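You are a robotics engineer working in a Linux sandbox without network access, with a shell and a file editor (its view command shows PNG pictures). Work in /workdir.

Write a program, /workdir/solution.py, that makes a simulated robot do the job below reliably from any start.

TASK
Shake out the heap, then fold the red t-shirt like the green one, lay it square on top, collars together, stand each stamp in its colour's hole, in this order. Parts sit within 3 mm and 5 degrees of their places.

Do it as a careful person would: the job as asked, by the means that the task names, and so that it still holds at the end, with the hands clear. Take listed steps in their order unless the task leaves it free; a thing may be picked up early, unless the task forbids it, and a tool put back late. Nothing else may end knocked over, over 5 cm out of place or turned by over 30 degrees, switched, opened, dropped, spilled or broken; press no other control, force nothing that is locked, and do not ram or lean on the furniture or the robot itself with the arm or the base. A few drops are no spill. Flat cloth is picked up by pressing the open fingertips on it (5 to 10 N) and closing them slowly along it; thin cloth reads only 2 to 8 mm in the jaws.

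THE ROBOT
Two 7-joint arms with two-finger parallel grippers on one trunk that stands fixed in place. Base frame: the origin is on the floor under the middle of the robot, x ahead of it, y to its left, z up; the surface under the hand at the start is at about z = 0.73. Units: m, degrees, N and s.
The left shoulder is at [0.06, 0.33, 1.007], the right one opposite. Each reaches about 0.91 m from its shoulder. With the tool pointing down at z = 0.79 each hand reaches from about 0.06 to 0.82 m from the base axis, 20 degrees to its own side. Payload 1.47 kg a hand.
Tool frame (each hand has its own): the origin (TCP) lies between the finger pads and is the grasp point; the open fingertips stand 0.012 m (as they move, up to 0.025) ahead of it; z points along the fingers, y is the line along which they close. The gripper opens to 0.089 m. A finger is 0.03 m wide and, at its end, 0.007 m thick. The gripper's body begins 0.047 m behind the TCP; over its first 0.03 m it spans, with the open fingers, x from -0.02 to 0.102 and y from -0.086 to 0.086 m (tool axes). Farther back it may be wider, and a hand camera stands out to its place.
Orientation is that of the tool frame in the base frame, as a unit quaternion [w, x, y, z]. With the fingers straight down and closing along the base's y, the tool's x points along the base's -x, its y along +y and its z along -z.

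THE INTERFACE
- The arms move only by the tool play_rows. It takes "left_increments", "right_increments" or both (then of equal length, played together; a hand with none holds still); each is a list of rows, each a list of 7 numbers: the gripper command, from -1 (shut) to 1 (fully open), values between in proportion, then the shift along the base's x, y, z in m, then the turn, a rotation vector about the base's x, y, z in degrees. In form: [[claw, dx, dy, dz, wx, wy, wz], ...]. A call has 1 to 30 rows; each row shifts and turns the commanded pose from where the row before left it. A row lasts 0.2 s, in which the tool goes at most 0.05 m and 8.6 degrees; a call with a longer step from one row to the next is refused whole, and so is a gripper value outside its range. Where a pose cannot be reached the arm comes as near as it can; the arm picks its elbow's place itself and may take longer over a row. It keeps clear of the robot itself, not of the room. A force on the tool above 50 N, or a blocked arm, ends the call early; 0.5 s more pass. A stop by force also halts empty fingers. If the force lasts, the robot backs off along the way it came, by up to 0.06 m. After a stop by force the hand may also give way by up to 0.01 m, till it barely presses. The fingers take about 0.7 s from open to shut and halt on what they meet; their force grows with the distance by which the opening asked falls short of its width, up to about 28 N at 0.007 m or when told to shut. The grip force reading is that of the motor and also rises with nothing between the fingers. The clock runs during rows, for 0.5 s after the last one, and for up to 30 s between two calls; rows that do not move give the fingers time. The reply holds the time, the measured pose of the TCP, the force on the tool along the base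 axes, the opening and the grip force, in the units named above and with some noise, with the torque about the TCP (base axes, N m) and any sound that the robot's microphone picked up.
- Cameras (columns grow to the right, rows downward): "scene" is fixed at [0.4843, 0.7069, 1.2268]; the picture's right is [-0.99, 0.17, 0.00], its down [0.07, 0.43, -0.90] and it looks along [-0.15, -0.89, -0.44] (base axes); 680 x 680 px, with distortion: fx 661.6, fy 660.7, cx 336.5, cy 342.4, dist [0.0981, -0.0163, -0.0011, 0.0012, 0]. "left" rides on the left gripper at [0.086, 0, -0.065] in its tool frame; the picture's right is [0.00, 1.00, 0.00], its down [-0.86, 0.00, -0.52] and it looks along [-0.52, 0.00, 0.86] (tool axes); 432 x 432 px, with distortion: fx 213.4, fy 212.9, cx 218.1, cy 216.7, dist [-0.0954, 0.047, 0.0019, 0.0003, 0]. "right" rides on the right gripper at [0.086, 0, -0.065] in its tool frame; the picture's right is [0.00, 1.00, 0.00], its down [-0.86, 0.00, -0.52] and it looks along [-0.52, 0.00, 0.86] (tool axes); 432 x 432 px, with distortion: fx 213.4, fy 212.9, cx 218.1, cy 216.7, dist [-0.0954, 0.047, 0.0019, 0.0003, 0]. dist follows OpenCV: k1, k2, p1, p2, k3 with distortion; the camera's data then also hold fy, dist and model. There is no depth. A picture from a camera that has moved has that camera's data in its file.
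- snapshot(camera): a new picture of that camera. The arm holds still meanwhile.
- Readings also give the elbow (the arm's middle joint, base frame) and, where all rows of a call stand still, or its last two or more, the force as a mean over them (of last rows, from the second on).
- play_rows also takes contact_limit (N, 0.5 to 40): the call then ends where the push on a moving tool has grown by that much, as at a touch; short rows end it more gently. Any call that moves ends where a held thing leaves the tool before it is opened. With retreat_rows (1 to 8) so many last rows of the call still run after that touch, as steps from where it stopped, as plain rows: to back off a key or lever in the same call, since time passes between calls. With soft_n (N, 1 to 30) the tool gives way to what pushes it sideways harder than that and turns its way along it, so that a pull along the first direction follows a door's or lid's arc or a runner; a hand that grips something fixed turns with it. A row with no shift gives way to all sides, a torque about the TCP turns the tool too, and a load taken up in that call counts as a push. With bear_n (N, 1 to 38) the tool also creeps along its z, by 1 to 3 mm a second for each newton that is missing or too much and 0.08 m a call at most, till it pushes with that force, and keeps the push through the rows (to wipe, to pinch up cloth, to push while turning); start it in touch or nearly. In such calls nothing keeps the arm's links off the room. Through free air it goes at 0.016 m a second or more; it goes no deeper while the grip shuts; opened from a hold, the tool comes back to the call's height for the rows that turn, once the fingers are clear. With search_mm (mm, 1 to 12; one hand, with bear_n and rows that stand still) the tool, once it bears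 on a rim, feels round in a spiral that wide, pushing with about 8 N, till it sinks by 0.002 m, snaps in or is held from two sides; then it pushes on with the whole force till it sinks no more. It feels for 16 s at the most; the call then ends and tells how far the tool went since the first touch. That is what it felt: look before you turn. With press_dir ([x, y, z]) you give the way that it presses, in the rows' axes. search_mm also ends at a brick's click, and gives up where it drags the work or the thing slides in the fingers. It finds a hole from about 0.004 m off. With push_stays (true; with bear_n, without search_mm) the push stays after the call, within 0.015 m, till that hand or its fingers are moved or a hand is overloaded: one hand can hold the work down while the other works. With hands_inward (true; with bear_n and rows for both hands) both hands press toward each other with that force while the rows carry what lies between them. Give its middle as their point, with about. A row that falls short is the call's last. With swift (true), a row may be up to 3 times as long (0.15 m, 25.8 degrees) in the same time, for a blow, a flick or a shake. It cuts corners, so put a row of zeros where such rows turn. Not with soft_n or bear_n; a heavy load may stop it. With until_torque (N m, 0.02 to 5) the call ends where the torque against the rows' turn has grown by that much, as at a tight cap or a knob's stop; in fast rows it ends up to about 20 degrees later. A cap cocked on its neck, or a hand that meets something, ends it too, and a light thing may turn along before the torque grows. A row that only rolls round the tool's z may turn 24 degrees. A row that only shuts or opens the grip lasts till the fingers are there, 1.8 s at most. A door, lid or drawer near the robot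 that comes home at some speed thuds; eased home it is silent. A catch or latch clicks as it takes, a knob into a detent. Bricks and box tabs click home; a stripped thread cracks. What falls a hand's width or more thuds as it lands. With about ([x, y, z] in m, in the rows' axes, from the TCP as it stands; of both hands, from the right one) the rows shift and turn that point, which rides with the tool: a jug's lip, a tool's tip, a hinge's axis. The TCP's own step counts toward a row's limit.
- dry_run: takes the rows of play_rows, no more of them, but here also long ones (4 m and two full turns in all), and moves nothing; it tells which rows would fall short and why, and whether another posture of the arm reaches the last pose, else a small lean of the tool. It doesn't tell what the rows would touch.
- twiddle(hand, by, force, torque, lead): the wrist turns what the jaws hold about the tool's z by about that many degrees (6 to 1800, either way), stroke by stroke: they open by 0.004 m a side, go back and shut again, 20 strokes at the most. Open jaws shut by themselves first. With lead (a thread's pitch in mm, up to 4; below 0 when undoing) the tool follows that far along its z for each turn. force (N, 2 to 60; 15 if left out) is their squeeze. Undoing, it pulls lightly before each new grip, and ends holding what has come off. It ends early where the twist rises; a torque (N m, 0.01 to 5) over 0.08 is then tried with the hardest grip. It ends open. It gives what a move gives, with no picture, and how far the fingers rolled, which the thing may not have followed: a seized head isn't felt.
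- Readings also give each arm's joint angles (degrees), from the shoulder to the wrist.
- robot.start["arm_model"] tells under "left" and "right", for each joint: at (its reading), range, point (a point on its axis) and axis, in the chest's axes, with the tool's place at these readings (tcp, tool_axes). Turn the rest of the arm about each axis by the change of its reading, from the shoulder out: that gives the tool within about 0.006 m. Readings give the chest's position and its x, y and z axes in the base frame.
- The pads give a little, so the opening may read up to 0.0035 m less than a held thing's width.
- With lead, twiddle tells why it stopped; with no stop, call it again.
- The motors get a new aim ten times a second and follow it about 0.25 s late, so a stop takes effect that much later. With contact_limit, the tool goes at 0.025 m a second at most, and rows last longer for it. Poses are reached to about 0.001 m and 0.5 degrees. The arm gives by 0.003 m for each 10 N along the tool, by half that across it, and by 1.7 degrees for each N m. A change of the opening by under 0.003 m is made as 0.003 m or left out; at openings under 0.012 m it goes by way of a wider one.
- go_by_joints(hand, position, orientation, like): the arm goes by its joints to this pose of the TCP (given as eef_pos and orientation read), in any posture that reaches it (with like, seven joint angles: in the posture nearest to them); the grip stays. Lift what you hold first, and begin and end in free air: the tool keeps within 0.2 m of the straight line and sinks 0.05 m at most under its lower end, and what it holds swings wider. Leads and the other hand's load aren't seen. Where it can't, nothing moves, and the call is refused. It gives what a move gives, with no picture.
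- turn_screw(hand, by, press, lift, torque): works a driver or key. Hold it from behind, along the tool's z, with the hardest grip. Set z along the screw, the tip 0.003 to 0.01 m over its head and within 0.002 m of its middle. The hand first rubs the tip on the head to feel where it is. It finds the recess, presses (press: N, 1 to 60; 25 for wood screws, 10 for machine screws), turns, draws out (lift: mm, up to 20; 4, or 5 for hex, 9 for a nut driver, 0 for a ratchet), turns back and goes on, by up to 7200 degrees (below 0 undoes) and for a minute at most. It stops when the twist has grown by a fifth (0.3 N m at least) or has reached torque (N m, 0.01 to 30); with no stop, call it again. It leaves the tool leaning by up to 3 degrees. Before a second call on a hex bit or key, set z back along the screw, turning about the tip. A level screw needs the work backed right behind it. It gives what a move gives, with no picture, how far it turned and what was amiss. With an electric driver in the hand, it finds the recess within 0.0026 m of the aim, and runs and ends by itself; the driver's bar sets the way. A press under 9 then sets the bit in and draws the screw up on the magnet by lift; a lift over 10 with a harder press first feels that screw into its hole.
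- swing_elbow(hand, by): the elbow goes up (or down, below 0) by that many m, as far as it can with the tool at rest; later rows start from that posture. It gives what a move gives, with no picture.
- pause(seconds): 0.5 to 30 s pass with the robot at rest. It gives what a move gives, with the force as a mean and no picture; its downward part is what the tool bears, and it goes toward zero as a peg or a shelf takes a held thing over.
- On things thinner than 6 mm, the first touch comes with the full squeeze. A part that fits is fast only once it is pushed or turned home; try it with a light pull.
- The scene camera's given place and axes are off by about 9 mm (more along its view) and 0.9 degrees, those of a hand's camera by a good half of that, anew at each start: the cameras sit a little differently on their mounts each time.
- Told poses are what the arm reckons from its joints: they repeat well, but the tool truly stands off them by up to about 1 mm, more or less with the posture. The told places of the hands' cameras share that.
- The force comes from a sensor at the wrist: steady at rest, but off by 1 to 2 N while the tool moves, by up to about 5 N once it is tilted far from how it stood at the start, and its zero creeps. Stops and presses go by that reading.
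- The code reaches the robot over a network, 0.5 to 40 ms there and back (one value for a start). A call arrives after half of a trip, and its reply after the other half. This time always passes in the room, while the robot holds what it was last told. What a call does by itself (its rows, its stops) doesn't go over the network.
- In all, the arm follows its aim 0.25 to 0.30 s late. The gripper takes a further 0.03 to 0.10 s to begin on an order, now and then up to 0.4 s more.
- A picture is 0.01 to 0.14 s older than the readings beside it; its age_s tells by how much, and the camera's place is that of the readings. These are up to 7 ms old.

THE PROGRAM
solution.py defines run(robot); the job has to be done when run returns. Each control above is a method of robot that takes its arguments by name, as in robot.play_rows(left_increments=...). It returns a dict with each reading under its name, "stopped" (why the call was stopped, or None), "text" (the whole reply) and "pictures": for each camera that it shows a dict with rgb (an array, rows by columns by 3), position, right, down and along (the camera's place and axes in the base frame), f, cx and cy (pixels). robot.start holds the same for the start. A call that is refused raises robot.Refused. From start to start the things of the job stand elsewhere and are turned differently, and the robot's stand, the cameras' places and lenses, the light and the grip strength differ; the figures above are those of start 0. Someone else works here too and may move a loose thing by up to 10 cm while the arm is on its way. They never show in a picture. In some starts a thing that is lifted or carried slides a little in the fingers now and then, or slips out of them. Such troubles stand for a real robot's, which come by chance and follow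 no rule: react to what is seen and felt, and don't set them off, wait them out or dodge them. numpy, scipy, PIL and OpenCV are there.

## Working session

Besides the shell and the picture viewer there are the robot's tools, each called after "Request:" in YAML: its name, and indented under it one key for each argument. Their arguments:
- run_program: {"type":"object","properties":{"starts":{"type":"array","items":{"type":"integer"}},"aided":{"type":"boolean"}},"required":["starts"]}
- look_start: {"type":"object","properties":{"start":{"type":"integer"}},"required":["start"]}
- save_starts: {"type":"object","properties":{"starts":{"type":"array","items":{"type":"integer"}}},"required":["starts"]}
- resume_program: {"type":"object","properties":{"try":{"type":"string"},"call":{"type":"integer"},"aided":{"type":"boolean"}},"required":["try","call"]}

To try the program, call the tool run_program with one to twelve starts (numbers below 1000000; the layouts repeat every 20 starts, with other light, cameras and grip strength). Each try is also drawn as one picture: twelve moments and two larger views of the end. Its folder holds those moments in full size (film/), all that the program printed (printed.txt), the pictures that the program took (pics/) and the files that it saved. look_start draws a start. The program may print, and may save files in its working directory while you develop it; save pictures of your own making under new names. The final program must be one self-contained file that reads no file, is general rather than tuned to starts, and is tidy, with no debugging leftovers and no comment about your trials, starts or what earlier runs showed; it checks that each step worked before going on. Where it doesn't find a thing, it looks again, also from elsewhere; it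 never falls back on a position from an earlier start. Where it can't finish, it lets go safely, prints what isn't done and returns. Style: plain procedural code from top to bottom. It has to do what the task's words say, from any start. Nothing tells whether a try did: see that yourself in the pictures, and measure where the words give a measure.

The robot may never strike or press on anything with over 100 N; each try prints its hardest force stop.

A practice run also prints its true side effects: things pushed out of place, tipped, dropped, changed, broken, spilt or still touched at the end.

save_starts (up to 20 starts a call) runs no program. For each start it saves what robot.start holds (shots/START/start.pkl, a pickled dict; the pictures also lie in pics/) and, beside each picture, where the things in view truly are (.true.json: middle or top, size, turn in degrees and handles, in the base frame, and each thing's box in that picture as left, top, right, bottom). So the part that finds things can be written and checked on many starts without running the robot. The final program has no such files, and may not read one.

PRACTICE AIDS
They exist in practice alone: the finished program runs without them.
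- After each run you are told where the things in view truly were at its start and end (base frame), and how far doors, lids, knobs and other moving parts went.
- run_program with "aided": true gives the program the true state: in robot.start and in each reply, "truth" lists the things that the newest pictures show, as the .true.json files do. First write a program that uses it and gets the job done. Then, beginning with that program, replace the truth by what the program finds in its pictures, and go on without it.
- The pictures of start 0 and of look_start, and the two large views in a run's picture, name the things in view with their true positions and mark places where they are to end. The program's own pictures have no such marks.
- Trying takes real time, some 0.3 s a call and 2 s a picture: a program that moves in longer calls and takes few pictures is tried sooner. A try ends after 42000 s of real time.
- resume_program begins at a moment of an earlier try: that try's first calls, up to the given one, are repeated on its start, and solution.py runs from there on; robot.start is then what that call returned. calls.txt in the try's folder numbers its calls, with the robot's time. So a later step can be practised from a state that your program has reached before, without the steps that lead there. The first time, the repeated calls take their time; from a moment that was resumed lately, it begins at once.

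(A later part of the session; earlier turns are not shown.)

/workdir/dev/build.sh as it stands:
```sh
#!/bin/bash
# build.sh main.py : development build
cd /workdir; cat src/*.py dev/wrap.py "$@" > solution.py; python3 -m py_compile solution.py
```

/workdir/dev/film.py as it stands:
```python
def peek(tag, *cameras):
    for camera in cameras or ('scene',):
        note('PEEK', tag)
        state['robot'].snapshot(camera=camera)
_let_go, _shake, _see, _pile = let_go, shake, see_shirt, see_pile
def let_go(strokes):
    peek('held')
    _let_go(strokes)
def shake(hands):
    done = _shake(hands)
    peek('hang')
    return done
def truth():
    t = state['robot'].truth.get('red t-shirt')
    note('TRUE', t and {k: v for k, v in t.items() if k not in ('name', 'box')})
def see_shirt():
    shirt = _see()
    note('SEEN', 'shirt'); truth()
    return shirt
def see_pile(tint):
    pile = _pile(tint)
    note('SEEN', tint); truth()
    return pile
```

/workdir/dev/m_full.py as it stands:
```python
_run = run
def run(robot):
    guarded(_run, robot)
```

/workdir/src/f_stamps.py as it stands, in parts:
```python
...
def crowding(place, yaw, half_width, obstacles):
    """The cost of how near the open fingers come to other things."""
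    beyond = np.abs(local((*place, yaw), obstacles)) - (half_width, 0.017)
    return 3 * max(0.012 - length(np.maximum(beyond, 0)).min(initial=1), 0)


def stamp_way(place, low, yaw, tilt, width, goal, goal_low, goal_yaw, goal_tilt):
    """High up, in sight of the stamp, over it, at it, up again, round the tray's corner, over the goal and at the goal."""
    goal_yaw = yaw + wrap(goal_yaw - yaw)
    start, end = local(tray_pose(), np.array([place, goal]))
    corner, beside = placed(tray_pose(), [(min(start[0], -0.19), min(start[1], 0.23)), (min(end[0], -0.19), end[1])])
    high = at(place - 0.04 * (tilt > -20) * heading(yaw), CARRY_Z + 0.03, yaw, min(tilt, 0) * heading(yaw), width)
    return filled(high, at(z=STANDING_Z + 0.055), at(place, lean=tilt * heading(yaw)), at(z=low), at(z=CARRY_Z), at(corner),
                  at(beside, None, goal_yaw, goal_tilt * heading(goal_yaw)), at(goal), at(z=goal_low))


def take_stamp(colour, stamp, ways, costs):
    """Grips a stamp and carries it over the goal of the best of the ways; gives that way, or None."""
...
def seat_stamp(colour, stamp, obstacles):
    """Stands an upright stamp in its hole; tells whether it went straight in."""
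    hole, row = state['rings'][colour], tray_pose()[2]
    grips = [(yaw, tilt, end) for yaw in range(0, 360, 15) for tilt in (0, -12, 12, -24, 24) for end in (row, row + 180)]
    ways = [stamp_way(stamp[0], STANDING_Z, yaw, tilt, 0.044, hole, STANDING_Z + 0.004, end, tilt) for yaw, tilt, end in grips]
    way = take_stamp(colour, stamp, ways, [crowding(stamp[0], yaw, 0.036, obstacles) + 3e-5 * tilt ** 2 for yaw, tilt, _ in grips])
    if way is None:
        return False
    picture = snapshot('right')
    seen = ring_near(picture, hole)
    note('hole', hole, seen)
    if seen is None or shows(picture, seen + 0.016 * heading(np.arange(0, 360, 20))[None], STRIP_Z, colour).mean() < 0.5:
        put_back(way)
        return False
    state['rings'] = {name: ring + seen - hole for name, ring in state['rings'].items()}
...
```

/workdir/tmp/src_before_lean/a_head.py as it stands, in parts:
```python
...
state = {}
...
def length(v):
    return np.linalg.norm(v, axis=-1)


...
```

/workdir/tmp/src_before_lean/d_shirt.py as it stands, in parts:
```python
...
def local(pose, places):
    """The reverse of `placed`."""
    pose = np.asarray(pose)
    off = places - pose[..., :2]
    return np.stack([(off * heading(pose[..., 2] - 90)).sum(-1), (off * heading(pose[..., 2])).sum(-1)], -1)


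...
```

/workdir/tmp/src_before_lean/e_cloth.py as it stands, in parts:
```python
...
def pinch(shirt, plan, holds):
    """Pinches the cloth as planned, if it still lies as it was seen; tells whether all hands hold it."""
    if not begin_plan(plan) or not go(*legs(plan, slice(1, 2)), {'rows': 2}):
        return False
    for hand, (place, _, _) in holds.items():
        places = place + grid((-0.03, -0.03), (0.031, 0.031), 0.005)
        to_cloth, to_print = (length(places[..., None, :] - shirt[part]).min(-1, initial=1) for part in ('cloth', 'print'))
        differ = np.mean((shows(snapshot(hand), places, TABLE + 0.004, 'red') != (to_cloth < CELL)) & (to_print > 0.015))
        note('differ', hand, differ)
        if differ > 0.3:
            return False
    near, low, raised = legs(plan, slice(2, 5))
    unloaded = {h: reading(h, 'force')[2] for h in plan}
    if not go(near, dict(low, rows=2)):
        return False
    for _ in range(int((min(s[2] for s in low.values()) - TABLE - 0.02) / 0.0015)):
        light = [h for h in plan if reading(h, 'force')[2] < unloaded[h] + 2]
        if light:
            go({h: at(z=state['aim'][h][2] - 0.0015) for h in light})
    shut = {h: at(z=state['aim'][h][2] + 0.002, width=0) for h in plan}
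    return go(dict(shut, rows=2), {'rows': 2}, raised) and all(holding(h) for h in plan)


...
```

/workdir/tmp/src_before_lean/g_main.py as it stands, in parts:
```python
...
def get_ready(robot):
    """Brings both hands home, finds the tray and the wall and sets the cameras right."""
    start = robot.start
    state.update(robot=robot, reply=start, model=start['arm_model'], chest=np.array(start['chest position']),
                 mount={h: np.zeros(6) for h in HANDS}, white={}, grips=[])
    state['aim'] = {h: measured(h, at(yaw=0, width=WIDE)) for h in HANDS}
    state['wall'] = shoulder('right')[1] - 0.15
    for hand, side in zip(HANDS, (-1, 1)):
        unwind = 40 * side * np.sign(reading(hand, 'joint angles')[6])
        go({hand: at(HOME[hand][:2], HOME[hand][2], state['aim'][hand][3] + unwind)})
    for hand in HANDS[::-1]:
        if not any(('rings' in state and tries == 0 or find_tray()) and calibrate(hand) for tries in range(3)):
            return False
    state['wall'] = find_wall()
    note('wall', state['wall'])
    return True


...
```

View /workdir/tmp/a.png

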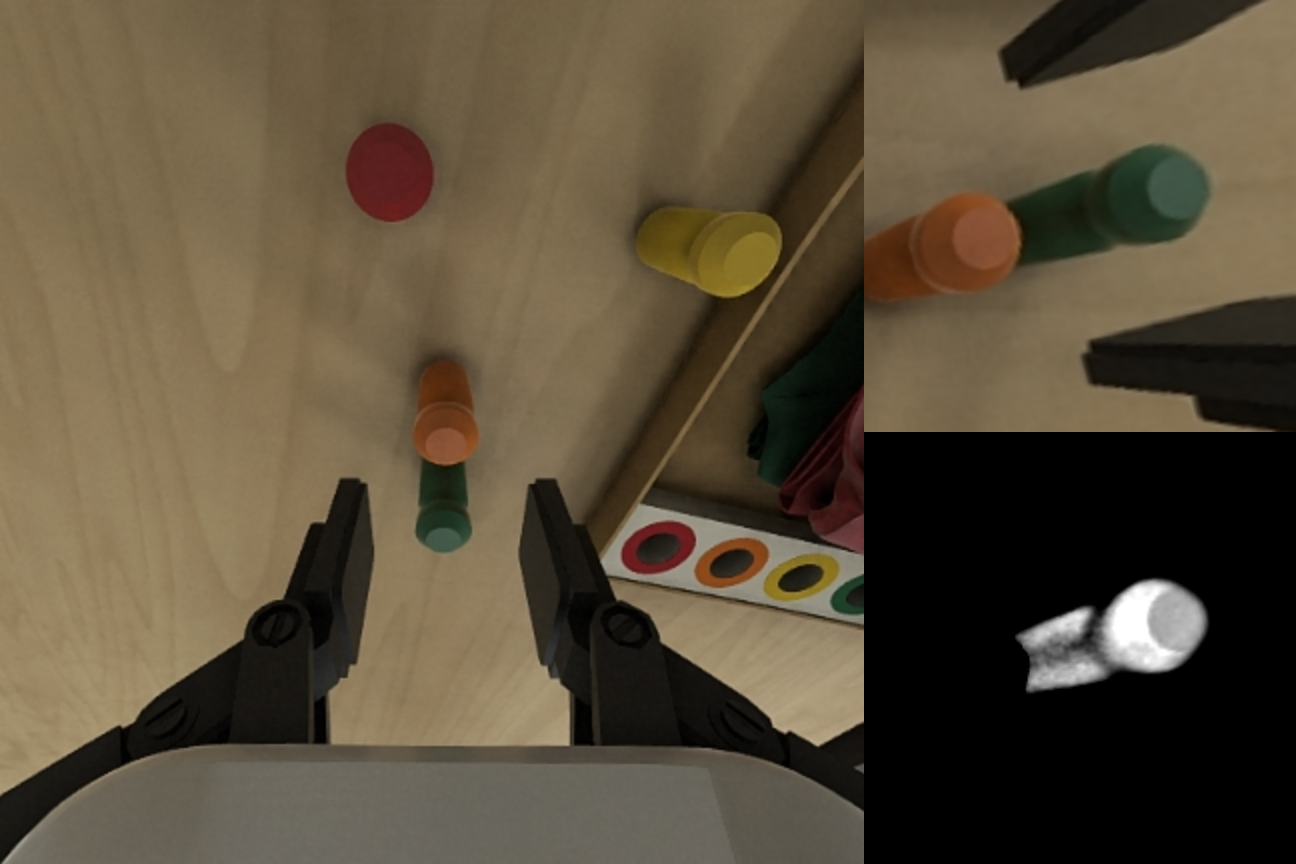

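```bash
cd /workdir; python3 - <<'EOF'
import re
p='src/f_stamps.py'; s=open(p).read()
s=s.replace('''def stamp_way(place, low,''','''def hiding(place, yaw, obstacles):
    """The cost of other things that stand between the hand's camera and a place."""
    return 0.015 * np.any(np.all(np.abs(local((*place, yaw), obstacles) - (0, -0.035)) < (0.012, 0.035), 1))


def stamp_way(place, low,''')
s=s.replace('''    way = take_stamp(colour, stamp, ways, [crowding(stamp[0], yaw, 0.036, obstacles) + 3e-5 * tilt ** 2 for yaw, tilt, _ in grips])
''','''    costs = [crowding(stamp[0], yaw, 0.036, obstacles) + hiding(stamp[0], yaw, obstacles) + 3e-5 * tilt ** 2 for yaw, tilt, _ in grips]
    way = take_stamp(colour, stamp, ways, costs)
''')
open(p,'w').write(s)
p='src/e_cloth.py'; s=open(p).read()
s=s.replace('''        if differ > 0.3:
            return False
''','''        # Where a new look has led to the same place again, the cloth only stands high there.
        if differ > 0.3 and all(length(place - doubted) > 0.02 for doubted in state['doubted']):
            state['doubted'].append(place)
            return False
    state['doubted'] = []
''')
open(p,'w').write(s)
p='src/g_main.py'; s=open(p).read()
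s=s.replace("white={}, grips=[])","white={}, doubted=[], grips=[])")
open(p,'w').write(s)
EOF
grep -n "doubted\|hiding" src/*.py; head -c 1500 runs/025_start145/calls.txt; grep -n -i "leant" runs/025_start145/calls.txt runs/025_start145/printed.txt | head; ls runs/025_start145; cat dev/cfake.py | head -60
```

```text
src/e_cloth.py:76:        if differ > 0.3 and all(length(place - doubted) > 0.02 for doubted in state['doubted']):
src/e_cloth.py:77:            state['doubted'].append(place)
src/e_cloth.py:79:    state['doubted'] = []
src/f_stamps.py:97:def hiding(place, yaw, obstacles):
src/f_stamps.py:195:    costs = [crowding(stamp[0], yaw, 0.036, obstacles) + hiding(stamp[0], yaw, obstacles) + 3e-5 * tilt ** 2 for yaw, tilt, _ in grips]
src/g_main.py:9:                 mount={h: np.zeros(6) for h in HANDS}, white={}, doubted=[], grips=[])
1 2.1 s play_rows
2 3.8 s play_rows
3 7.8 s go_by_joints
4 8.8 s play_rows
5 8.8 s snapshot
6 10.7 s go_by_joints
7 12.7 s go_by_joints
8 13.6 s play_rows
9 13.7 s snapshot
10 16.1 s go_by_joints
11 19.5 s go_by_joints
12 20.4 s play_rows
13 20.4 s snapshot
14 22.9 s go_by_joints
15 26.4 s go_by_joints
16 27.4 s play_rows
17 27.4 s snapshot
18 30.8 s go_by_joints
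19 32.8 s go_by_joints
20 33.8 s play_rows
21 33.8 s snapshot
22 35.8 s go_by_joints
23 38.0 s go_by_joints
24 38.9 s play_rows
25 39.0 s snapshot
26 41.1 s go_by_joints
27 45.0 s go_by_joints
28 46.0 s play_rows
29 46.0 s snapshot
30 48.1 s go_by_joints
31 51.6 s go_by_joints
32 52.5 s play_rows
33 52.6 s snapshot
34 56.0 s go_by_joints
35 58.7 s go_by_joints
36 59.7 s play_rows
37 59.7 s snapshot
38 62.4 s go_by_joints
39 64.2 s go_by_joints
40 65.1 s play_rows
41 65.2 s snapshot
42 67.4 s go_by_joints
43 70.0 s go_by_joints
44 71.8 s play_rows
45 71.8 s snapshot
46 74.0 s go_by_joints
47 76.0 s go_by_joints
48 76.9 s play_rows
49 77.0 s snapshot
50 78.7 s go_by_joints
51 79.8 s go_by_joints
52 80.8 s play_rows
53 80.8 s snapshot
54 81.9 s go_by_joints
55 83.8 s go_by_joints
56 85.5 s play_rows
57 85.5 s snapshot
58 86.8 s go_by_joints
59 89.3 s play_rows
60 90.8 s go_by_joints
61 92.0 s play_rows
62 92.0 s snapshot
63 93.4 s play_rows
64 95.0 s play_rows
65 98.1 s play_rows
66 99.8 s play_rows
67 99.9 s snapshot
68 103.8 s play_rows
69 103.9 s snapshot
70 105.8 s play_rows
71 107.0 s play_rows
72 109.4 s go_by_joicalls.pkl
calls.txt
film
film.png
log.txt
pics
printed.txt
solution.py
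"""Kinematic robot + a crude one-layer cloth + flat-shaded pictures: for code paths only."""
import sys; sys.path.insert(0, '/workdir/dev')
import off
from kfake import *
from scipy.spatial import Delaunay
WHITE = np.array([200., 195, 185])
def paint(t, v=0.55): return tuple(float(x) for x in np.array(dict(zip(COLOURS, TINTS), wood=WOOD, white=np.ones(3) / 3)[t]) * 3 * WHITE * v)
class CFake(KFake):
    def __init__(s, k, seed=0, flat=None):
        super().__init__(k)
        s.dy = -0.2 * (k == 13); rng = np.random.default_rng(seed)
        rim = along(np.r_[OUTLINE, OUTLINE[:1]], 0.02); poly = OUTLINE.astype(np.float32)
        G = grid((-0.24, 0.0), (0.25, 0.44), 0.02).reshape(-1, 2)
        G = G[[cv2.pointPolygonTest(poly, tuple(map(float, p)), True) > 0.011 for p in G]]
        s.uv = np.r_[rim, G]; T = Delaunay(s.uv + rng.normal(0, 1e-5, s.uv.shape)).simplices
        s.T = T[[cv2.pointPolygonTest(poly, tuple(map(float, p)), True) > 0.0005 for p in s.uv[T].mean(1)]]
        E = np.unique(np.sort(np.r_[s.T[:, :2], s.T[:, 1:], s.T[:, ::2]], 1), axis=0)
        n = len(s.uv); s.E = E; s.L = length(s.uv[E[:, 0]] - s.uv[E[:, 1]])
        D = np.zeros((len(E), n)); D[np.arange(len(E)), E[:, 0]] = 1; D[np.arange(len(E)), E[:, 1]] = -1
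        import scipy.sparse as sp
        s.k = 150.; s.Dt = sp.csr_matrix(D.T); s.A = np.eye(n) + s.k * D.T @ D
        s.pins = {}; s.factor()
        if flat is not None:
            s.x = np.c_[placed(flat, s.uv), np.full(n, TABLE)]
        else:
            p = s.uv - (0, 0.2)
            for _ in range(3):
                d = heading(rng.uniform(0, 360)); c = np.median(p @ d); p = p - 2 * np.maximum(p @ d - c - 0.02, 0)[:, None] * d
            s.x = np.c_[p - p.mean(0) + (0.42, 0.155 + s.dy), np.full(n, TABLE)]
        s.v = np.zeros((n, 3)); s.awake = 0; s.cost = 0; s.film = []; s.prev = {}
    def factor(s):
        s.idx = np.concatenate([p[0] for p in s.pins.values()] + [np.zeros(0, int)]).astype(int)
        A = s.A.copy(); A[s.idx, s.idx] += 3000; s.inv = np.linalg.inv(A).astype(np.float32)
    def force(s, h): return 0
    def width(s, h): return s.w[h] if s.w[h] > 0.005 else 0.004 * (h in s.pins)
    def row(s, kw):
        for h in HANDS:
            if s.w[h] < 0.005 and s.prev.get(h, (0, 0, 1))[2] >= 0.005:
                q = s.R[h].inv().apply(s.x - s.p[h])
                idx = np.where((np.abs(q[:, 0]) < 0.017) & (np.abs(q[:, 1]) < 0.019) & (q[:, 2] < 0.04) & (q[:, 2] > 0))[0]
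                if len(idx): s.pins[h] = idx, q[idx] * (1, 0.9, 1); s.factor()
            if s.w[h] > 0.005 and h in s.pins: del s.pins[h]; s.factor()
        now = {h: s.R[h].apply(q) + s.p[h] for h, (i, q) in s.pins.items()}
        s.awake = 6 if s.pins else s.awake - 1
        if s.awake > 0:
            s.cost += 0.2; goal = np.concatenate(list(now.values()) + [np.zeros((0, 3))]); was = s.x[s.idx].copy(); N = 12; dt = 0.2 / N
            for i in range(N):
                y = s.x + dt * s.v * 0.95 + (0, 0, -9.8 * dt * dt); x = y.copy(); tgt = was + (goal - was) * (i + 1) / N; f = np.zeros_like(x)
                for it in range(8):
                    d = x[s.E[:, 0]] - x[s.E[:, 1]]; l = length(d) + 1e-9
                    b = y + f + s.k * (s.Dt @ (d * (s.L / l)[:, None])); b[s.idx] += 3000 * tgt
                    x = s.x + s.inv @ (b - s.A @ s.x - np.bincount(s.idx, minlength=len(x))[:, None] * 3000 * s.x).astype(np.float32)
                    f[:, 2] = np.maximum(f[:, 2] + (TABLE - x[:, 2]) * 1.0, 0)
                    t = f[:, :2] - (x - s.x)[:, :2]; f[:, :2] = t * np.minimum(1, 0.6 * f[:, 2] / (length(t) + 1e-12))[:, None]
                x[:, 2] = np.maximum(x[:, 2], TABLE)
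                s.v = (x - s.x) / dt; s.x = x
        else: s.v *= 0
        s.prev = {h: (0, 0, s.w[h]) for h in HANDS}
        if kw.get('contact_limit') and len(s.pins) == 2:
            m = [s.uv[s.pins[h][0]].mean(0) for h in HANDS]
```

```bash
cd /workdir; cat dev/events.py; for d in runs/*/; do if [ -f $d/log.txt ]; then grep -B1 -h "held thing\|left the tool\|leaves the tool" $d/log.txt | grep -v "^--" | paste - - | grep "| r" | grep -v "| l" | cut -c1-230 | sed "s|^|$(basename $d) |"; fi; done | tail -40
```

```text
import sys, re
for d in sys.argv[1:]:
    last = ''; n = 0
    for line in open(d + '/log.txt'):
        if line.startswith('#'): last = line
        elif line.startswith('   >') and re.search('reach|stopped|leant', line) and 'swing' not in last and not re.search('as much as was asked|stretched', line):
            n += 1
            if n > 3: continue
            m = re.findall(r'\| (\w) \[([^]]*)\].*?J=(\[[^]]*\])', last)
            print(d.split('start')[-1], last.split()[0], re.sub(r'out of reach, approached as far as the arm can|\(1 is at the shoulder\)|; the commanded.*', '', line[5:].strip())[:110], *['%s %s %s' % (h, [round(float(v), 2) for v in p.split()], j.replace(' ', '')) for h, p, j in m if ('left' in line) == (h == 'l')])
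010_start27 #96 play_rows n=14 t=188.2 dt=1.3 real=1 | r [ 0.5949 -0.1394  0.8608] w=0.0 F=[1.0, -1.0, 0.1] J=[-107, -50, 109, 99, 51, 69, -50]	   > stopped in row 5 (right hand): the held thing left the tool; the commanded pose is now the me
010_start27 #124 play_rows n=17 t=233.4 dt=1.3 real=1 | r [ 0.6494 -0.3791  0.8604] w=0.0 F=[-0.8, -1.7, 1.2] J=[-138, -63, 111, 75, 35, 83, -76]	   > stopped in row 5 (right hand): the held thing left the tool; the commanded pose is now the 
010_start34 #157 play_rows n=12 t=312.7 dt=2.1 real=2 | r [ 0.4974 -0.1249  0.8598] w=0.0 F=[-1.1, 0.6, -0.5] J=[-83, -46, 97, 120, 52, 65, -10]	   > stopped in row 9 (right hand): the held thing left the tool; the commanded pose is now the m
011_start1 #245 play_rows n=25 t=440.9 dt=3.2 real=43 | r [ 0.4907 -0.0544  0.8601] w=0.0 F=[-0.3, 0.6, 0.0] J=[77, 54, -74, 95, 60, 97, 14]	   > stopped in row 13 (right hand): the held thing left the tool; the commanded pose is now the mea
011_start1 #299 play_rows n=30 t=547.6 dt=3.0 real=28 | r [ 0.5994 -0.1333  0.8594] w=0.0 F=[-0.1, 0.5, -0.4] J=[68, 62, -68, 77, 33, 84, -71]	   > stopped in row 12 (right hand): the held thing left the tool; the commanded pose is now the m
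011_start10 #237 play_rows n=22 t=431.7 dt=2.0 real=2 | r [ 0.5687 -0.0634  0.8597] w=0.0 F=[-0.8, -0.5, 0.2] J=[-117, -58, 110, 84, 68, 96, 34]	   > stopped in row 7 (right hand): the held thing left the tool; the commanded pose is now the m
011_start10 #321 play_rows n=17 t=581.7 dt=1.6 real=2 | r [ 0.6319 -0.0979  0.8608] w=0.0 F=[-0.8, -0.8, 0.1] J=[-114, -56, 114, 84, 52, 74, -20]	   > stopped in row 6 (right hand): the held thing left the tool; the commanded pose is now the 
011_start9 #211 play_rows n=27 t=387.6 dt=4.5 real=5 | r [ 0.3734 -0.0556  0.8602] w=0.0 F=[0.6, 0.3, 0.0] J=[117, 46, -89, 124, 50, 77, -13]	   > stopped in row 20 (right hand): the held thing left the tool; the commanded pose is now the me
012_start18 #301 play_rows n=19 t=580.5 dt=3.2 real=3 | r [ 0.5304 -0.0532  0.8598] w=0.0 F=[0.0, 0.9, 0.1] J=[-92, -48, 108, 105, 50, 67, -8]	   > stopped in row 13 (right hand): the held thing left the tool; the commanded pose is now the me
012_start18 #348 play_rows n=22 t=658.7 dt=1.6 real=2 | r [0.4956 0.0219 0.8594] w=0.0 F=[-0.4, -1.3, -0.6] J=[-82, -33, 111, 132, 118, 53, -108]	   > stopped in row 6 (right hand): the held thing left the tool; the commanded pose is now the 
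013_start8 #323 play_rows n=23 t=626.1 dt=2.9 real=2 | r [ 0.4903 -0.0559  0.8598] w=0.0 F=[-0.2, -0.4, -0.2] J=[87, 49, -72, 100, 46, 80, -21]	   > stopped in row 13 (right hand): the held thing left the tool; the commanded pose is now the 
013_start9 #251 play_rows n=27 t=489.2 dt=5.1 real=4 | r [ 0.3148 -0.0545  0.8601] w=0.0 F=[0.2, 0.5, -0.1] J=[130, 50, -97, 133, 55, 80, -1]	   > stopped in row 22 (right hand): the held thing left the tool; the commanded pose is now the me
014_start41 #780 play_rows n=29 t=1298.6 dt=2.8 real=2 | r [ 0.6026 -0.1719  0.8599] w=0.0 F=[0.5, -0.2, -0.5] J=[59, 41, -51, 94, 22, 66, -71]	   > stopped in row 11 (right hand): the held thing left the tool; the commanded pose is now the m
014_start41 #916 play_rows n=17 t=1506.8 dt=2.7 real=2 | r [ 0.3801 -0.0455  0.8601] w=0.0 F=[0.3, -0.5, -0.2] J=[111, 31, -79, 123, 38, 68, 2]	   > stopped in row 11 (right hand): the held thing left the tool; the commanded pose is now the m
015_start69 #721 play_rows n=22 t=1200.2 dt=2.4 real=2 | r [ 0.5316 -0.0529  0.8598] w=0.0 F=[0.2, 0.2, 0.2] J=[74, 42, -54, 93, 29, 73, -41]	   > stopped in row 10 (right hand): the held thing left the tool; the commanded pose is now the mea
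015_start72 #685 play_rows n=16 t=1114.8 dt=1.3 real=1 | r [ 0.5455 -0.0758  0.8604] w=0.0 F=[0.6, -0.2, -0.4] J=[69, 45, -58, 90, 38, 79, -11]	   > stopped in row 5 (right hand): the held thing left the tool; the commanded pose is now the me
020_start88 #658 play_rows n=23 t=1066.0 dt=2.9 real=3 | r [ 0.4994 -0.0577  0.8598] w=0.0 F=[-1.2, -0.4, 0.4] J=[79, 40, -62, 100, 40, 76, 4]	   > stopped in row 12 (right hand): the held thing left the tool; the commanded pose is now the me
025_start141 #630 play_rows n=30 t=1017.1 dt=6.2 real=5 | r [ 0.2992 -0.1259  0.8606] w=0.0 F=[0.1, -0.5, 0.0] J=[152, 28, -118, 147, 34, 64, 9]	   > stopped in row 30 (right hand): the held thing left the tool; the commanded pose is now the m
025_start141 #682 play_rows n=29 t=1099.0 dt=2.9 real=2 | r [ 0.6013 -0.1401  0.8598] w=0.0 F=[-0.2, -0.5, 0.2] J=[60, 42, -49, 90, 22, 68, -68]	   > stopped in row 12 (right hand): the held thing left the tool; the commanded pose is now the m
025_start141 #739 play_rows n=18 t=1180.9 dt=2.0 real=2 | r [ 0.5773 -0.0517  0.8597] w=0.0 F=[-0.4, -0.4, 0.2] J=[56, 33, -34, 96, 21, 58, 52]	   > stopped in row 9 (right hand): the held thing left the tool; the commanded pose is now the mea
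025_start144 #494 play_rows n=17 t=824.1 dt=1.8 real=2 | r [ 0.6008 -0.062   0.8599] w=0.0 F=[0.5, 0.2, 0.8] J=[47, 46, -35, 73, 29, 80, 10]	   > stopped in row 7 (right hand): the held thing left the tool; the commanded pose is now the measur
```

```bash
cd /workdir; bash dev/build.sh dev/film.py dev/m_full.py && time python3 dev/cfake.py 0 1 0.4 0.3 340 2>&1 | tail -15
```

```text
option 0.0271 0.1138
STEP fold True
FOLDED 1 [   0.5962    0.4105 -117.8968] 0.0014008853 [-0.0037 -0.0017 -0.0007  0.002   0.004   0.0069  0.0097]
option 0.04 0.1257
STEP fold True
FOLDED 2 (array([   0.494 ,    0.2199, -118.7731]), array([0.1674, 0.4376])) [-0.0079 -0.0061 -0.0036 -0.0009  0.0052  0.0086  0.0113] 0
option 0.0246 0.0803
option -0.0505 -1.0088
STEP half True
FOLDED 3 (array([  0.4912,   0.1912, -88.0711]), array([0.1797, 0.2304])) 1548
PILE [ 0.3665 -0.268  -0.063 ] [0.1802 0.2202]
option 0.0006 0.0284
STEP pile True
LAID [1.47 1.37 2.42 1.42 1.89 1.38 0.74 0.4 ] [ 0.0074 -0.0206 -0.0206 -0.0086] [0.166  0.2196] [ 0.0027 -0.0303]
cloth s 43 robot s 284 real 20 worst [ 0.0183 -0.0012  0.0104] 0.0032254813316403607
real	0m20.224s
user	0m20.762s
sys	0m1.116s
```

Request:
run_program:
  starts: [151,152,154,155,156,157,158,159,165,161,164,173]

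```text
start 151: the program ran to its end; ended at 3007 s after 1817 calls; force stops 0; side effects: none; picture: runs/026_start151/film.png
truly, at the start (base frame, m): red t-shirt middle [0.425, 0.143, 0.757], its own corners (two of the hem, then the upper outer ends) [[0.431, 0.135, 0.731], [0.424, 0.193, 0.731], [0.42, 0.233, 0.732], [0.434, 0.052, 0.731]], the middle of its top edge [0.477, 0.237, 0.733], 24% lying open; red peg stamp middle [0.642, -0.193, 0.758], turned -119.0 degrees; orange peg stamp middle [0.634, -0.13, 0.758], turned -114.0 degrees; yellow peg stamp middle [0.673, -0.276, 0.758], turned -63.0 degrees; green peg stamp middle [0.557, -0.136, 0.758], turned -91.0 degrees; blue peg stamp middle [0.663, -0.346, 0.758], turned -88.0 degrees; purple peg stamp middle [0.57, -0.201, 0.758], turned -114.0 degrees; folded green t-shirt middle [0.367, -0.268, 0.744], turned -91.0 degrees; gift tray middle [0.367, -0.245, 0.742], turned -90.0 degrees
truly, at the end (base frame, m): red t-shirt middle [0.355, -0.271, 0.768], its own corners (two of the hem, then the upper outer ends) [[0.462, -0.231, 0.765], [0.463, -0.296, 0.763], [0.42, -0.259, 0.782], [0.347, -0.289, 0.762]], the middle of its top edge [0.453, -0.254, 0.766], 27% lying open; red peg stamp middle [0.481, -0.129, 0.762], turned 13.0 degrees; orange peg stamp middle [0.435, -0.128, 0.762], turned -114.0 degrees; yellow peg stamp middle [0.388, -0.129, 0.762], turned 12.0 degrees; green peg stamp middle [0.343, -0.128, 0.762], turned -32.0 degrees; blue peg stamp middle [0.297, -0.129, 0.762], turned -132.0 degrees; purple peg stamp middle [0.251, -0.129, 0.762], turned -160.0 degrees; folded green t-shirt middle [0.367, -0.269, 0.744], turned -91.0 degrees; gift tray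 middle [0.367, -0.246, 0.742], turned -90.0 degrees
Done: the red t-shirt lies folded on the green one and the stamps stand in their holes.

start 152: the program ran to its end; ended at 678 s after 414 calls; force stops 0; side effects: none; picture: runs/026_start152/film.png
truly, at the start (base frame, m): red t-shirt middle [0.43, 0.153, 0.758], its own corners (two of the hem, then the upper outer ends) [[0.484, 0.115, 0.732], [0.485, 0.207, 0.732], [0.465, 0.243, 0.731], [0.445, 0.061, 0.731]], the middle of its top edge [0.343, 0.205, 0.732], 20% lying open; red peg stamp middle [0.65, -0.224, 0.758], turned -119.0 degrees; orange peg stamp middle [0.603, -0.155, 0.758], turned -61.0 degrees; yellow peg stamp middle [0.683, -0.353, 0.758], turned -71.0 degrees; green peg stamp middle [0.547, -0.098, 0.758], turned -79.0 degrees; blue peg stamp middle [0.564, -0.372, 0.758], turned -112.0 degrees; purple peg stamp middle [0.645, -0.11, 0.758], turned -95.0 degrees; folded green t-shirt middle [0.367, -0.268, 0.744], turned -91.0 degrees; gift tray middle [0.367, -0.245, 0.742], turned -90.0 degrees
truly, at the end (base frame, m): red t-shirt middle [0.364, -0.271, 0.767], its own corners (two of the hem, then the upper outer ends) [[0.473, -0.233, 0.763], [0.474, -0.31, 0.76], [0.402, -0.252, 0.776], [0.391, -0.313, 0.763]], the middle of its top edge [0.463, -0.261, 0.762], 27% lying open; red peg stamp middle [0.483, -0.129, 0.762], turned -120.0 degrees; orange peg stamp middle [0.438, -0.13, 0.762], turned -61.0 degrees; yellow peg stamp middle [0.392, -0.13, 0.762], turned -41.0 degrees; green peg stamp middle [0.345, -0.13, 0.762], turned -19.0 degrees; blue peg stamp middle [0.301, -0.13, 0.762], turned -125.0 degrees; purple peg stamp middle [0.254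, -0.13, 0.762], turned -153.0 degrees; folded green t-shirt middle [0.369, -0.27, 0.744], turned -92.0 degrees; gift tray middle [0.368, -0.247, 0.742], turned -90.0 degrees
Done: the red t-shirt lies folded on the green one and the stamps stand in their holes.

start 154: the program ran to its end; ended at 1615 s after 998 calls; force stops 0; side effects: none; picture: runs/026_start154/film.png
truly, at the start (base frame, m): red t-shirt middle [0.414, 0.168, 0.758], its own corners (two of the hem, then the upper outer ends) [[0.362, 0.207, 0.732], [0.357, 0.116, 0.732], [0.376, 0.079, 0.731], [0.403, 0.26, 0.731]], the middle of its top edge [0.499, 0.112, 0.732], 21% lying open; red peg stamp middle [0.622, -0.221, 0.758], turned -123.0 degrees; orange peg stamp middle [0.651, -0.125, 0.758], turned -73.0 degrees; yellow peg stamp middle [0.632, -0.357, 0.758], turned -102.0 degrees; green peg stamp middle [0.585, -0.164, 0.758], turned -91.0 degrees; blue peg stamp middle [0.581, -0.357, 0.758], turned -114.0 degrees; purple peg stamp middle [0.619, -0.273, 0.758], turned -104.0 degrees; gift tray middle [0.367, -0.245, 0.742], turned -90.0 degrees; folded green t-shirt middle [0.367, -0.268, 0.744], turned -91.0 degrees
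truly, at the end (base frame, m): red t-shirt middle [0.363, -0.264, 0.77], its own corners (two of the hem, then the upper outer ends) [[0.464, -0.204, 0.756], [0.444, -0.311, 0.777], [0.432, -0.316, 0.781], [0.395, -0.264, 0.76]], the middle of its top edge [0.476, -0.266, 0.762], 27% lying open; red peg stamp middle [0.483, -0.126, 0.762], turned -107.0 degrees; orange peg stamp middle [0.437, -0.126, 0.762], turned -43.0 degrees; yellow peg stamp middle [0.39, -0.126, 0.762], turned -146.0 degrees; green peg stamp middle [0.345, -0.126, 0.762], turned -136.0 degrees; blue peg stamp middle [0.3, -0.126, 0.762], turned -83.0 degrees; purple peg stamp middle [0.254, -0.126, 0.762], turned -14.0 degrees; folded green t-shirt middle [0.368, -0.267, 0.744], turned -91.0 degrees; gift tray middle [0.368, -0.243, 0.742], turned -90.0 degrees
Done: the red t-shirt lies folded on the green one and the stamps stand in their holes.

start 155: the program ran to its end; ended at 2073 s after 1248 calls; force stops 0; side effects: none; picture: runs/026_start155/film.png
truly, at the start (base frame, m): red t-shirt middle [0.415, 0.145, 0.757], its own corners (two of the hem, then the upper outer ends) [[0.414, 0.134, 0.731], [0.443, 0.186, 0.731], [0.463, 0.22, 0.732], [0.369, 0.065, 0.731]], the middle of its top edge [0.511, 0.191, 0.733], 24% lying open; red peg stamp middle [0.648, -0.192, 0.758], turned -68.0 degrees; orange peg stamp middle [0.576, -0.123, 0.758], turned -80.0 degrees; yellow peg stamp middle [0.612, -0.259, 0.758], turned -74.0 degrees; green peg stamp middle [0.601, -0.205, 0.758], turned -81.0 degrees; blue peg stamp middle [0.682, -0.266, 0.758], turned -51.0 degrees; purple peg stamp middle [0.651, -0.144, 0.758], turned -103.0 degrees; folded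 green t-shirt middle [0.367, -0.268, 0.744], turned -91.0 degrees; gift tray middle [0.367, -0.245, 0.742], turned -90.0 degrees
truly, at the end (base frame, m): red t-shirt middle [0.36, -0.262, 0.767], its own corners (two of the hem, then the upper outer ends) [[0.465, -0.215, 0.766], [0.464, -0.285, 0.76], [0.415, -0.298, 0.777], [0.411, -0.297, 0.765]], the middle of its top edge [0.462, -0.271, 0.766], 27% lying open; red peg stamp middle [0.483, -0.124, 0.762], turned -68.0 degrees; orange peg stamp middle [0.438, -0.124, 0.762], turned -79.0 degrees; yellow peg stamp middle [0.391, -0.124, 0.762], turned -29.0 degrees; green peg stamp middle [0.345, -0.123, 0.762], turned -125.0 degrees; blue peg stamp middle [0.299, -0.123, 0.762], turned -7.0 degrees; purple peg stamp middle [0.253, -0.123, 0.762], turned -164.0 degrees; folded green t-shirt middle [0.368, -0.265, 0.744], turned -92.0 degrees; gift tray middle [0.368, -0.241, 0.742], turned -90.0 degrees
Done: the red t-shirt lies folded on the green one and the stamps stand in their holes.

start 156: the program ran to its end; ended at 701 s after 434 calls; force stops 0; side effects: none; picture: runs/026_start156/film.png
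truly, at the start (base frame, m): red t-shirt middle [0.405, 0.164, 0.757], its own corners (two of the hem, then the upper outer ends) [[0.395, 0.162, 0.731], [0.451, 0.145, 0.731], [0.489, 0.132, 0.732], [0.318, 0.193, 0.731]], the middle of its top edge [0.47, 0.079, 0.733], 25% lying open; red peg stamp middle [0.65, -0.203, 0.758], turned -104.0 degrees; orange peg stamp middle [0.626, -0.123, 0.758], turned -82.0 degrees; yellow peg stamp middle [0.62, -0.386, 0.758], turned -102.0 degrees; green peg stamp middle [0.545, -0.17, 0.758], turned -102.0 degrees; blue peg stamp middle [0.649, -0.246, 0.758], turned -104.0 degrees; purple peg stamp middle [0.546, -0.09, 0.758], turned -64.0 degrees; folded green t-shirt middle [0.367, -0.268, 0.744], turned -91.0 degrees; gift tray middle [0.367, -0.245, 0.742], turned -90.0 degrees
truly, at the end (base frame, m): red t-shirt middle [0.358, -0.271, 0.768], its own corners (two of the hem, then the upper outer ends) [[0.461, -0.228, 0.762], [0.451, -0.334, 0.76], [0.429, -0.339, 0.777], [0.373, -0.31, 0.76]], the middle of its top edge [0.464, -0.25, 0.77], 27% lying open; red peg stamp middle [0.483, -0.129, 0.762], turned -103.0 degrees; orange peg stamp middle [0.438, -0.13, 0.762], turned -81.0 degrees; yellow peg stamp middle [0.392, -0.129, 0.762], turned -147.0 degrees; green peg stamp middle [0.346, -0.129, 0.762], turned -132.0 degrees; blue peg stamp middle [0.299, -0.129, 0.762], turned -31.0 degrees; purple peg stamp middle [0.254, -0.129, 0.762], turned -64.0 degrees; folded green t-shirt middle [0.368, -0.269, 0.744], turned -91.0 degrees; gift tray middle [0.368, -0.246, 0.742], turned -90.0 degrees
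Done: the red t-shirt lies folded on the green one and the stamps stand in their holes.

start 157: the program ran to its end; ended at 2770 s after 1711 calls; force stops 0; side effects: none; picture: runs/026_start157/film.png
truly, at the start (base frame, m): red t-shirt middle [0.426, 0.144, 0.757], its own corners (two of the hem, then the upper outer ends) [[0.433, 0.135, 0.731], [0.421, 0.193, 0.731], [0.415, 0.232, 0.732], [0.442, 0.053, 0.731]], the middle of its top edge [0.471, 0.241, 0.733], 24% lying open; red peg stamp middle [0.604, -0.331, 0.758], turned -73.0 degrees; orange peg stamp middle [0.576, -0.109, 0.758], turned -80.0 degrees; yellow peg stamp middle [0.539, -0.425, 0.758], turned -106.0 degrees; green peg stamp middle [0.658, -0.154, 0.758], turned -85.0 degrees; blue peg stamp middle [0.65, -0.315, 0.758], turned -74.0 degrees; purple peg stamp middle [0.624, -0.099, 0.758], turned -59.0 degrees; folded green t-shirt middle [0.367, -0.268, 0.744], turned -91.0 degrees; gift tray middle [0.367, -0.245, 0.742], turned -90.0 degrees
truly, at the end (base frame, m): red t-shirt middle [0.361, -0.272, 0.768], its own corners (two of the hem, then the upper outer ends) [[0.461, -0.221, 0.763], [0.443, -0.289, 0.777], [0.431, -0.311, 0.78], [0.363, -0.28, 0.76]], the middle of its top edge [0.467, -0.258, 0.758], 27% lying open; red peg stamp middle [0.481, -0.129, 0.762], turned -43.0 degrees; orange peg stamp middle [0.435, -0.129, 0.762], turned -65.0 degrees; yellow peg stamp middle [0.389, -0.13, 0.762], turned 179.0 degrees; green peg stamp middle [0.344, -0.13, 0.762], turned -145.0 degrees; blue peg stamp middle [0.298, -0.13, 0.762], turned -122.0 degrees; purple peg stamp middle [0.251, -0.13, 0.762], turned 112.0 degrees; folded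 green t-shirt middle [0.367, -0.27, 0.744], turned -91.0 degrees; gift tray middle [0.367, -0.246, 0.742], turned -90.0 degrees
Done: the red t-shirt lies folded on the green one and the stamps stand in their holes.

start 158: the program ran to its end; ended at 1518 s after 964 calls; force stops 0; side effects: none; picture: runs/026_start158/film.png
truly, at the start (base frame, m): red t-shirt middle [0.426, 0.15, 0.758], its own corners (two of the hem, then the upper outer ends) [[0.459, 0.093, 0.732], [0.499, 0.176, 0.732], [0.496, 0.217, 0.731], [0.401, 0.061, 0.731]], the middle of its top edge [0.369, 0.235, 0.732], 20% lying open; red peg stamp middle [0.678, -0.279, 0.758], turned -129.0 degrees; orange peg stamp middle [0.626, -0.157, 0.758], turned -128.0 degrees; yellow peg stamp middle [0.621, -0.348, 0.758], turned -96.0 degrees; green peg stamp middle [0.57, -0.12, 0.758], turned -58.0 degrees; blue peg stamp middle [0.682, -0.19, 0.758], turned -84.0 degrees; purple peg stamp middle [0.635, -0.095, 0.758], turned -75.0 degrees; folded green t-shirt middle [0.367, -0.268, 0.744], turned -91.0 degrees; gift tray middle [0.367, -0.245, 0.742], turned -90.0 degrees
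truly, at the end (base frame, m): red t-shirt middle [0.359, -0.267, 0.768], its own corners (two of the hem, then the upper outer ends) [[0.443, -0.234, 0.776], [0.444, -0.318, 0.76], [0.43, -0.253, 0.772], [0.382, -0.311, 0.767]], the middle of its top edge [0.467, -0.247, 0.758], 28% lying open; red peg stamp middle [0.481, -0.126, 0.762], turned -128.0 degrees; orange peg stamp middle [0.434, -0.126, 0.762], turned -127.0 degrees; yellow peg stamp middle [0.388, -0.127, 0.762], turned -142.0 degrees; green peg stamp middle [0.344, -0.127, 0.762], turned -102.0 degrees; blue peg stamp middle [0.297, -0.127, 0.762], turned -83.0 degrees; purple peg stamp middle [0.251, -0.127, 0.762], turned -134.0 degrees; folded green t-shirt middle [0.367, -0.267, 0.744], turned -91.0 degrees; gift tray middle [0.367, -0.244, 0.742], turned -90.0 degrees
Done: the red t-shirt lies folded on the green one and the stamps stand in their holes.

start 159: the program ran to its end; ended at 618 s after 388 calls; force stops 0; side effects: none; picture: runs/026_start159/film.png
truly, at the start (base frame, m): red t-shirt middle [0.432, 0.155, 0.758], its own corners (two of the hem, then the upper outer ends) [[0.492, 0.131, 0.732], [0.472, 0.22, 0.732], [0.445, 0.25, 0.731], [0.467, 0.069, 0.731]], the middle of its top edge [0.334, 0.186, 0.732], 20% lying open; red peg stamp middle [0.616, -0.171, 0.758], turned -65.0 degrees; orange peg stamp middle [0.682, -0.13, 0.758], turned -63.0 degrees; yellow peg stamp middle [0.672, -0.262, 0.758], turned -113.0 degrees; green peg stamp middle [0.605, -0.237, 0.758], turned -114.0 degrees; blue peg stamp middle [0.676, -0.333, 0.758], turned -89.0 degrees; purple peg stamp middle [0.54, -0.176, 0.758], turned -93.0 degrees; folded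 green t-shirt middle [0.367, -0.268, 0.744], turned -91.0 degrees; gift tray middle [0.367, -0.245, 0.742], turned -90.0 degrees
truly, at the end (base frame, m): red t-shirt middle [0.359, -0.265, 0.767], its own corners (two of the hem, then the upper outer ends) [[0.452, -0.24, 0.764], [0.446, -0.276, 0.769], [0.41, -0.249, 0.779], [0.389, -0.311, 0.764]], the middle of its top edge [0.473, -0.254, 0.76], 28% lying open; red peg stamp middle [0.482, -0.125, 0.762], turned -65.0 degrees; orange peg stamp middle [0.436, -0.125, 0.762], turned 13.0 degrees; yellow peg stamp middle [0.391, -0.125, 0.762], turned -82.0 degrees; green peg stamp middle [0.345, -0.125, 0.762], turned -54.0 degrees; blue peg stamp middle [0.298, -0.125, 0.762], turned -133.0 degrees; purple peg stamp middle [0.253, -0.126, 0.762], turned 132.0 degrees; folded green t-shirt middle [0.368, -0.266, 0.744], turned -91.0 degrees; gift tray middle [0.367, -0.242, 0.742], turned -90.0 degrees
Done: the red t-shirt lies folded on the green one and the stamps stand in their holes.

start 165: the program ran to its end; ended at 1929 s after 1152 calls; force stops 0; side effects: none; picture: runs/026_start165/film.png
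truly, at the start (base frame, m): red t-shirt middle [0.438, 0.165, 0.757], its own corners (two of the hem, then the upper outer ends) [[0.446, 0.172, 0.731], [0.389, 0.158, 0.731], [0.35, 0.149, 0.732], [0.527, 0.186, 0.731]], the middle of its top edge [0.338, 0.204, 0.733], 24% lying open; red peg stamp middle [0.622, -0.308, 0.758], turned -60.0 degrees; orange peg stamp middle [0.607, -0.135, 0.758], turned -109.0 degrees; yellow peg stamp middle [0.672, -0.285, 0.758], turned -65.0 degrees; green peg stamp middle [0.663, -0.197, 0.758], turned -120.0 degrees; blue peg stamp middle [0.659, -0.378, 0.758], turned -113.0 degrees; purple peg stamp middle [0.618, -0.256, 0.758], turned -79.0 degrees; folded green t-shirt middle [0.367, -0.268, 0.744], turned -91.0 degrees; gift tray middle [0.367, -0.245, 0.742], turned -90.0 degrees
truly, at the end (base frame, m): red t-shirt middle [0.354, -0.265, 0.768], its own corners (two of the hem, then the upper outer ends) [[0.441, -0.244, 0.774], [0.441, -0.283, 0.77], [0.414, -0.21, 0.776], [0.373, -0.3, 0.763]], the middle of its top edge [0.46, -0.265, 0.757], 26% lying open; red peg stamp middle [0.48, -0.126, 0.762], turned -46.0 degrees; orange peg stamp middle [0.435, -0.126, 0.762], turned -109.0 degrees; yellow peg stamp middle [0.388, -0.126, 0.762], turned -124.0 degrees; green peg stamp middle [0.343, -0.127, 0.762], turned -180.0 degrees; blue peg stamp middle [0.296, -0.127, 0.762], turned -158.0 degrees; purple peg stamp middle [0.25, -0.126, 0.762], turned 175.0 degrees; folded green t-shirt middle [0.366, -0.267, 0.744], turned -91.0 degrees; gift tray middle [0.366, -0.243, 0.742], turned -90.0 degrees
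Done: the red t-shirt lies folded on the green one and the stamps stand in their holes.

start 161: the program ran to its end; ended at 1144 s after 701 calls; force stops 0; side effects: none; picture: runs/026_start161/film.png
truly, at the start (base frame, m): red t-shirt middle [0.419, 0.15, 0.758], its own corners (two of the hem, then the upper outer ends) [[0.406, 0.085, 0.732], [0.491, 0.122, 0.732], [0.515, 0.154, 0.731], [0.341, 0.099, 0.731]], the middle of its top edge [0.431, 0.251, 0.732], 20% lying open; red peg stamp middle [0.674, -0.138, 0.758], turned -116.0 degrees; orange peg stamp middle [0.596, -0.18, 0.758], turned -115.0 degrees; yellow peg stamp middle [0.611, -0.41, 0.758], turned -53.0 degrees; green peg stamp middle [0.647, -0.181, 0.758], turned -102.0 degrees; blue peg stamp middle [0.67, -0.327, 0.758], turned -118.0 degrees; purple peg stamp middle [0.574, -0.279, 0.758], turned -124.0 degrees; folded green t-shirt middle [0.367, -0.268, 0.744], turned -91.0 degrees; gift tray middle [0.367, -0.245, 0.742], turned -90.0 degrees
truly, at the end (base frame, m): red t-shirt middle [0.354, -0.273, 0.77], its own corners (two of the hem, then the upper outer ends) [[0.461, -0.231, 0.765], [0.463, -0.308, 0.757], [0.407, -0.324, 0.78], [0.326, -0.299, 0.764]], the middle of its top edge [0.46, -0.252, 0.769], 27% lying open; red peg stamp middle [0.482, -0.13, 0.762], turned 154.0 degrees; orange peg stamp middle [0.436, -0.13, 0.762], turned -100.0 degrees; yellow peg stamp middle [0.39, -0.13, 0.762], turned -143.0 degrees; green peg stamp middle [0.344, -0.13, 0.762], turned -132.0 degrees; blue peg stamp middle [0.298, -0.13, 0.762], turned -163.0 degrees; purple peg stamp middle [0.253, -0.13, 0.762], turned -124.0 degrees; folded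 green t-shirt middle [0.368, -0.27, 0.744], turned -91.0 degrees; gift tray middle [0.367, -0.246, 0.742], turned -90.0 degrees
Done: the red t-shirt lies folded on the green one and the stamps stand in their holes.

start 164: the program ran to its end; ended at 1634 s after 975 calls; force stops 0; side effects: none; picture: runs/026_start164/film.png
truly, at the start (base frame, m): red t-shirt middle [0.432, 0.164, 0.758], its own corners (two of the hem, then the upper outer ends) [[0.492, 0.191, 0.732], [0.413, 0.238, 0.732], [0.373, 0.239, 0.731], [0.519, 0.129, 0.731]], the middle of its top edge [0.343, 0.115, 0.732], 20% lying open; red peg stamp middle [0.636, -0.302, 0.758], turned -106.0 degrees; orange peg stamp middle [0.608, -0.185, 0.758], turned -75.0 degrees; yellow peg stamp middle [0.623, -0.356, 0.758], turned -76.0 degrees; green peg stamp middle [0.58, -0.127, 0.758], turned -65.0 degrees; blue peg stamp middle [0.579, -0.309, 0.758], turned -61.0 degrees; purple peg stamp middle [0.684, -0.109, 0.758], turned -106.0 degrees; folded green t-shirt middle [0.367, -0.268, 0.744], turned -91.0 degrees; gift tray middle [0.367, -0.245, 0.742], turned -90.0 degrees
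truly, at the end (base frame, m): red t-shirt middle [0.359, -0.272, 0.768], its own corners (two of the hem, then the upper outer ends) [[0.465, -0.247, 0.766], [0.458, -0.317, 0.763], [0.423, -0.316, 0.777], [0.397, -0.315, 0.764]], the middle of its top edge [0.466, -0.26, 0.77], 26% lying open; red peg stamp middle [0.481, -0.129, 0.762], turned -106.0 degrees; orange peg stamp middle [0.435, -0.129, 0.762], turned -76.0 degrees; yellow peg stamp middle [0.39, -0.129, 0.762], turned -121.0 degrees; green peg stamp middle [0.345, -0.129, 0.762], turned -110.0 degrees; blue peg stamp middle [0.298, -0.129, 0.762], turned 164.0 degrees; purple peg stamp middle [0.251, -0.128, 0.762], turned -46.0 degrees; folded green t-shirt middle [0.367, -0.269, 0.744], turned -91.0 degrees; gift tray middle [0.367, -0.246, 0.742], turned -90.0 degrees
Done: the red t-shirt lies folded on the green one and the stamps stand in their holes.

start 173: the program ran to its end; ended at 1185 s after 742 calls; force stops 0; side effects: none; picture: runs/026_start173/film.png
truly, at the start (base frame, m): red t-shirt middle [0.438, -0.047, 0.757], its own corners (two of the hem, then the upper outer ends) [[0.448, -0.047, 0.731], [0.396, -0.02, 0.731], [0.361, -0.001, 0.732], [0.519, -0.09, 0.731]], the middle of its top edge [0.388, 0.048, 0.733], 25% lying open; red peg stamp middle [0.674, -0.532, 0.758], turned -102.0 degrees; orange peg stamp middle [0.596, -0.331, 0.758], turned -73.0 degrees; yellow peg stamp middle [0.571, -0.586, 0.758], turned -121.0 degrees; green peg stamp middle [0.662, -0.432, 0.758], turned -88.0 degrees; blue peg stamp middle [0.549, -0.486, 0.758], turned -53.0 degrees; purple peg stamp middle [0.597, -0.478, 0.758], turned -76.0 degrees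; folded green t-shirt middle [0.368, -0.468, 0.744], turned -91.0 degrees; gift tray middle [0.367, -0.445, 0.742], turned -90.0 degrees
truly, at the end (base frame, m): red t-shirt middle [0.362, -0.473, 0.768], its own corners (two of the hem, then the upper outer ends) [[0.452, -0.455, 0.764], [0.449, -0.497, 0.767], [0.419, -0.444, 0.778], [0.382, -0.505, 0.764]], the middle of its top edge [0.478, -0.465, 0.767], 27% lying open; red peg stamp middle [0.482, -0.331, 0.762], turned -162.0 degrees; orange peg stamp middle [0.436, -0.331, 0.762], turned -74.0 degrees; yellow peg stamp middle [0.391, -0.331, 0.762], turned 179.0 degrees; green peg stamp middle [0.345, -0.331, 0.762], turned -88.0 degrees; blue peg stamp middle [0.299, -0.331, 0.762], turned -53.0 degrees; purple peg stamp middle [0.252, -0.331, 0.762], turned -59.0 degrees; gift tray middle [0.367, -0.448, 0.742], turned -90.0 degrees
Done: the red t-shirt lies folded on the green one and the stamps stand in their holes.
```

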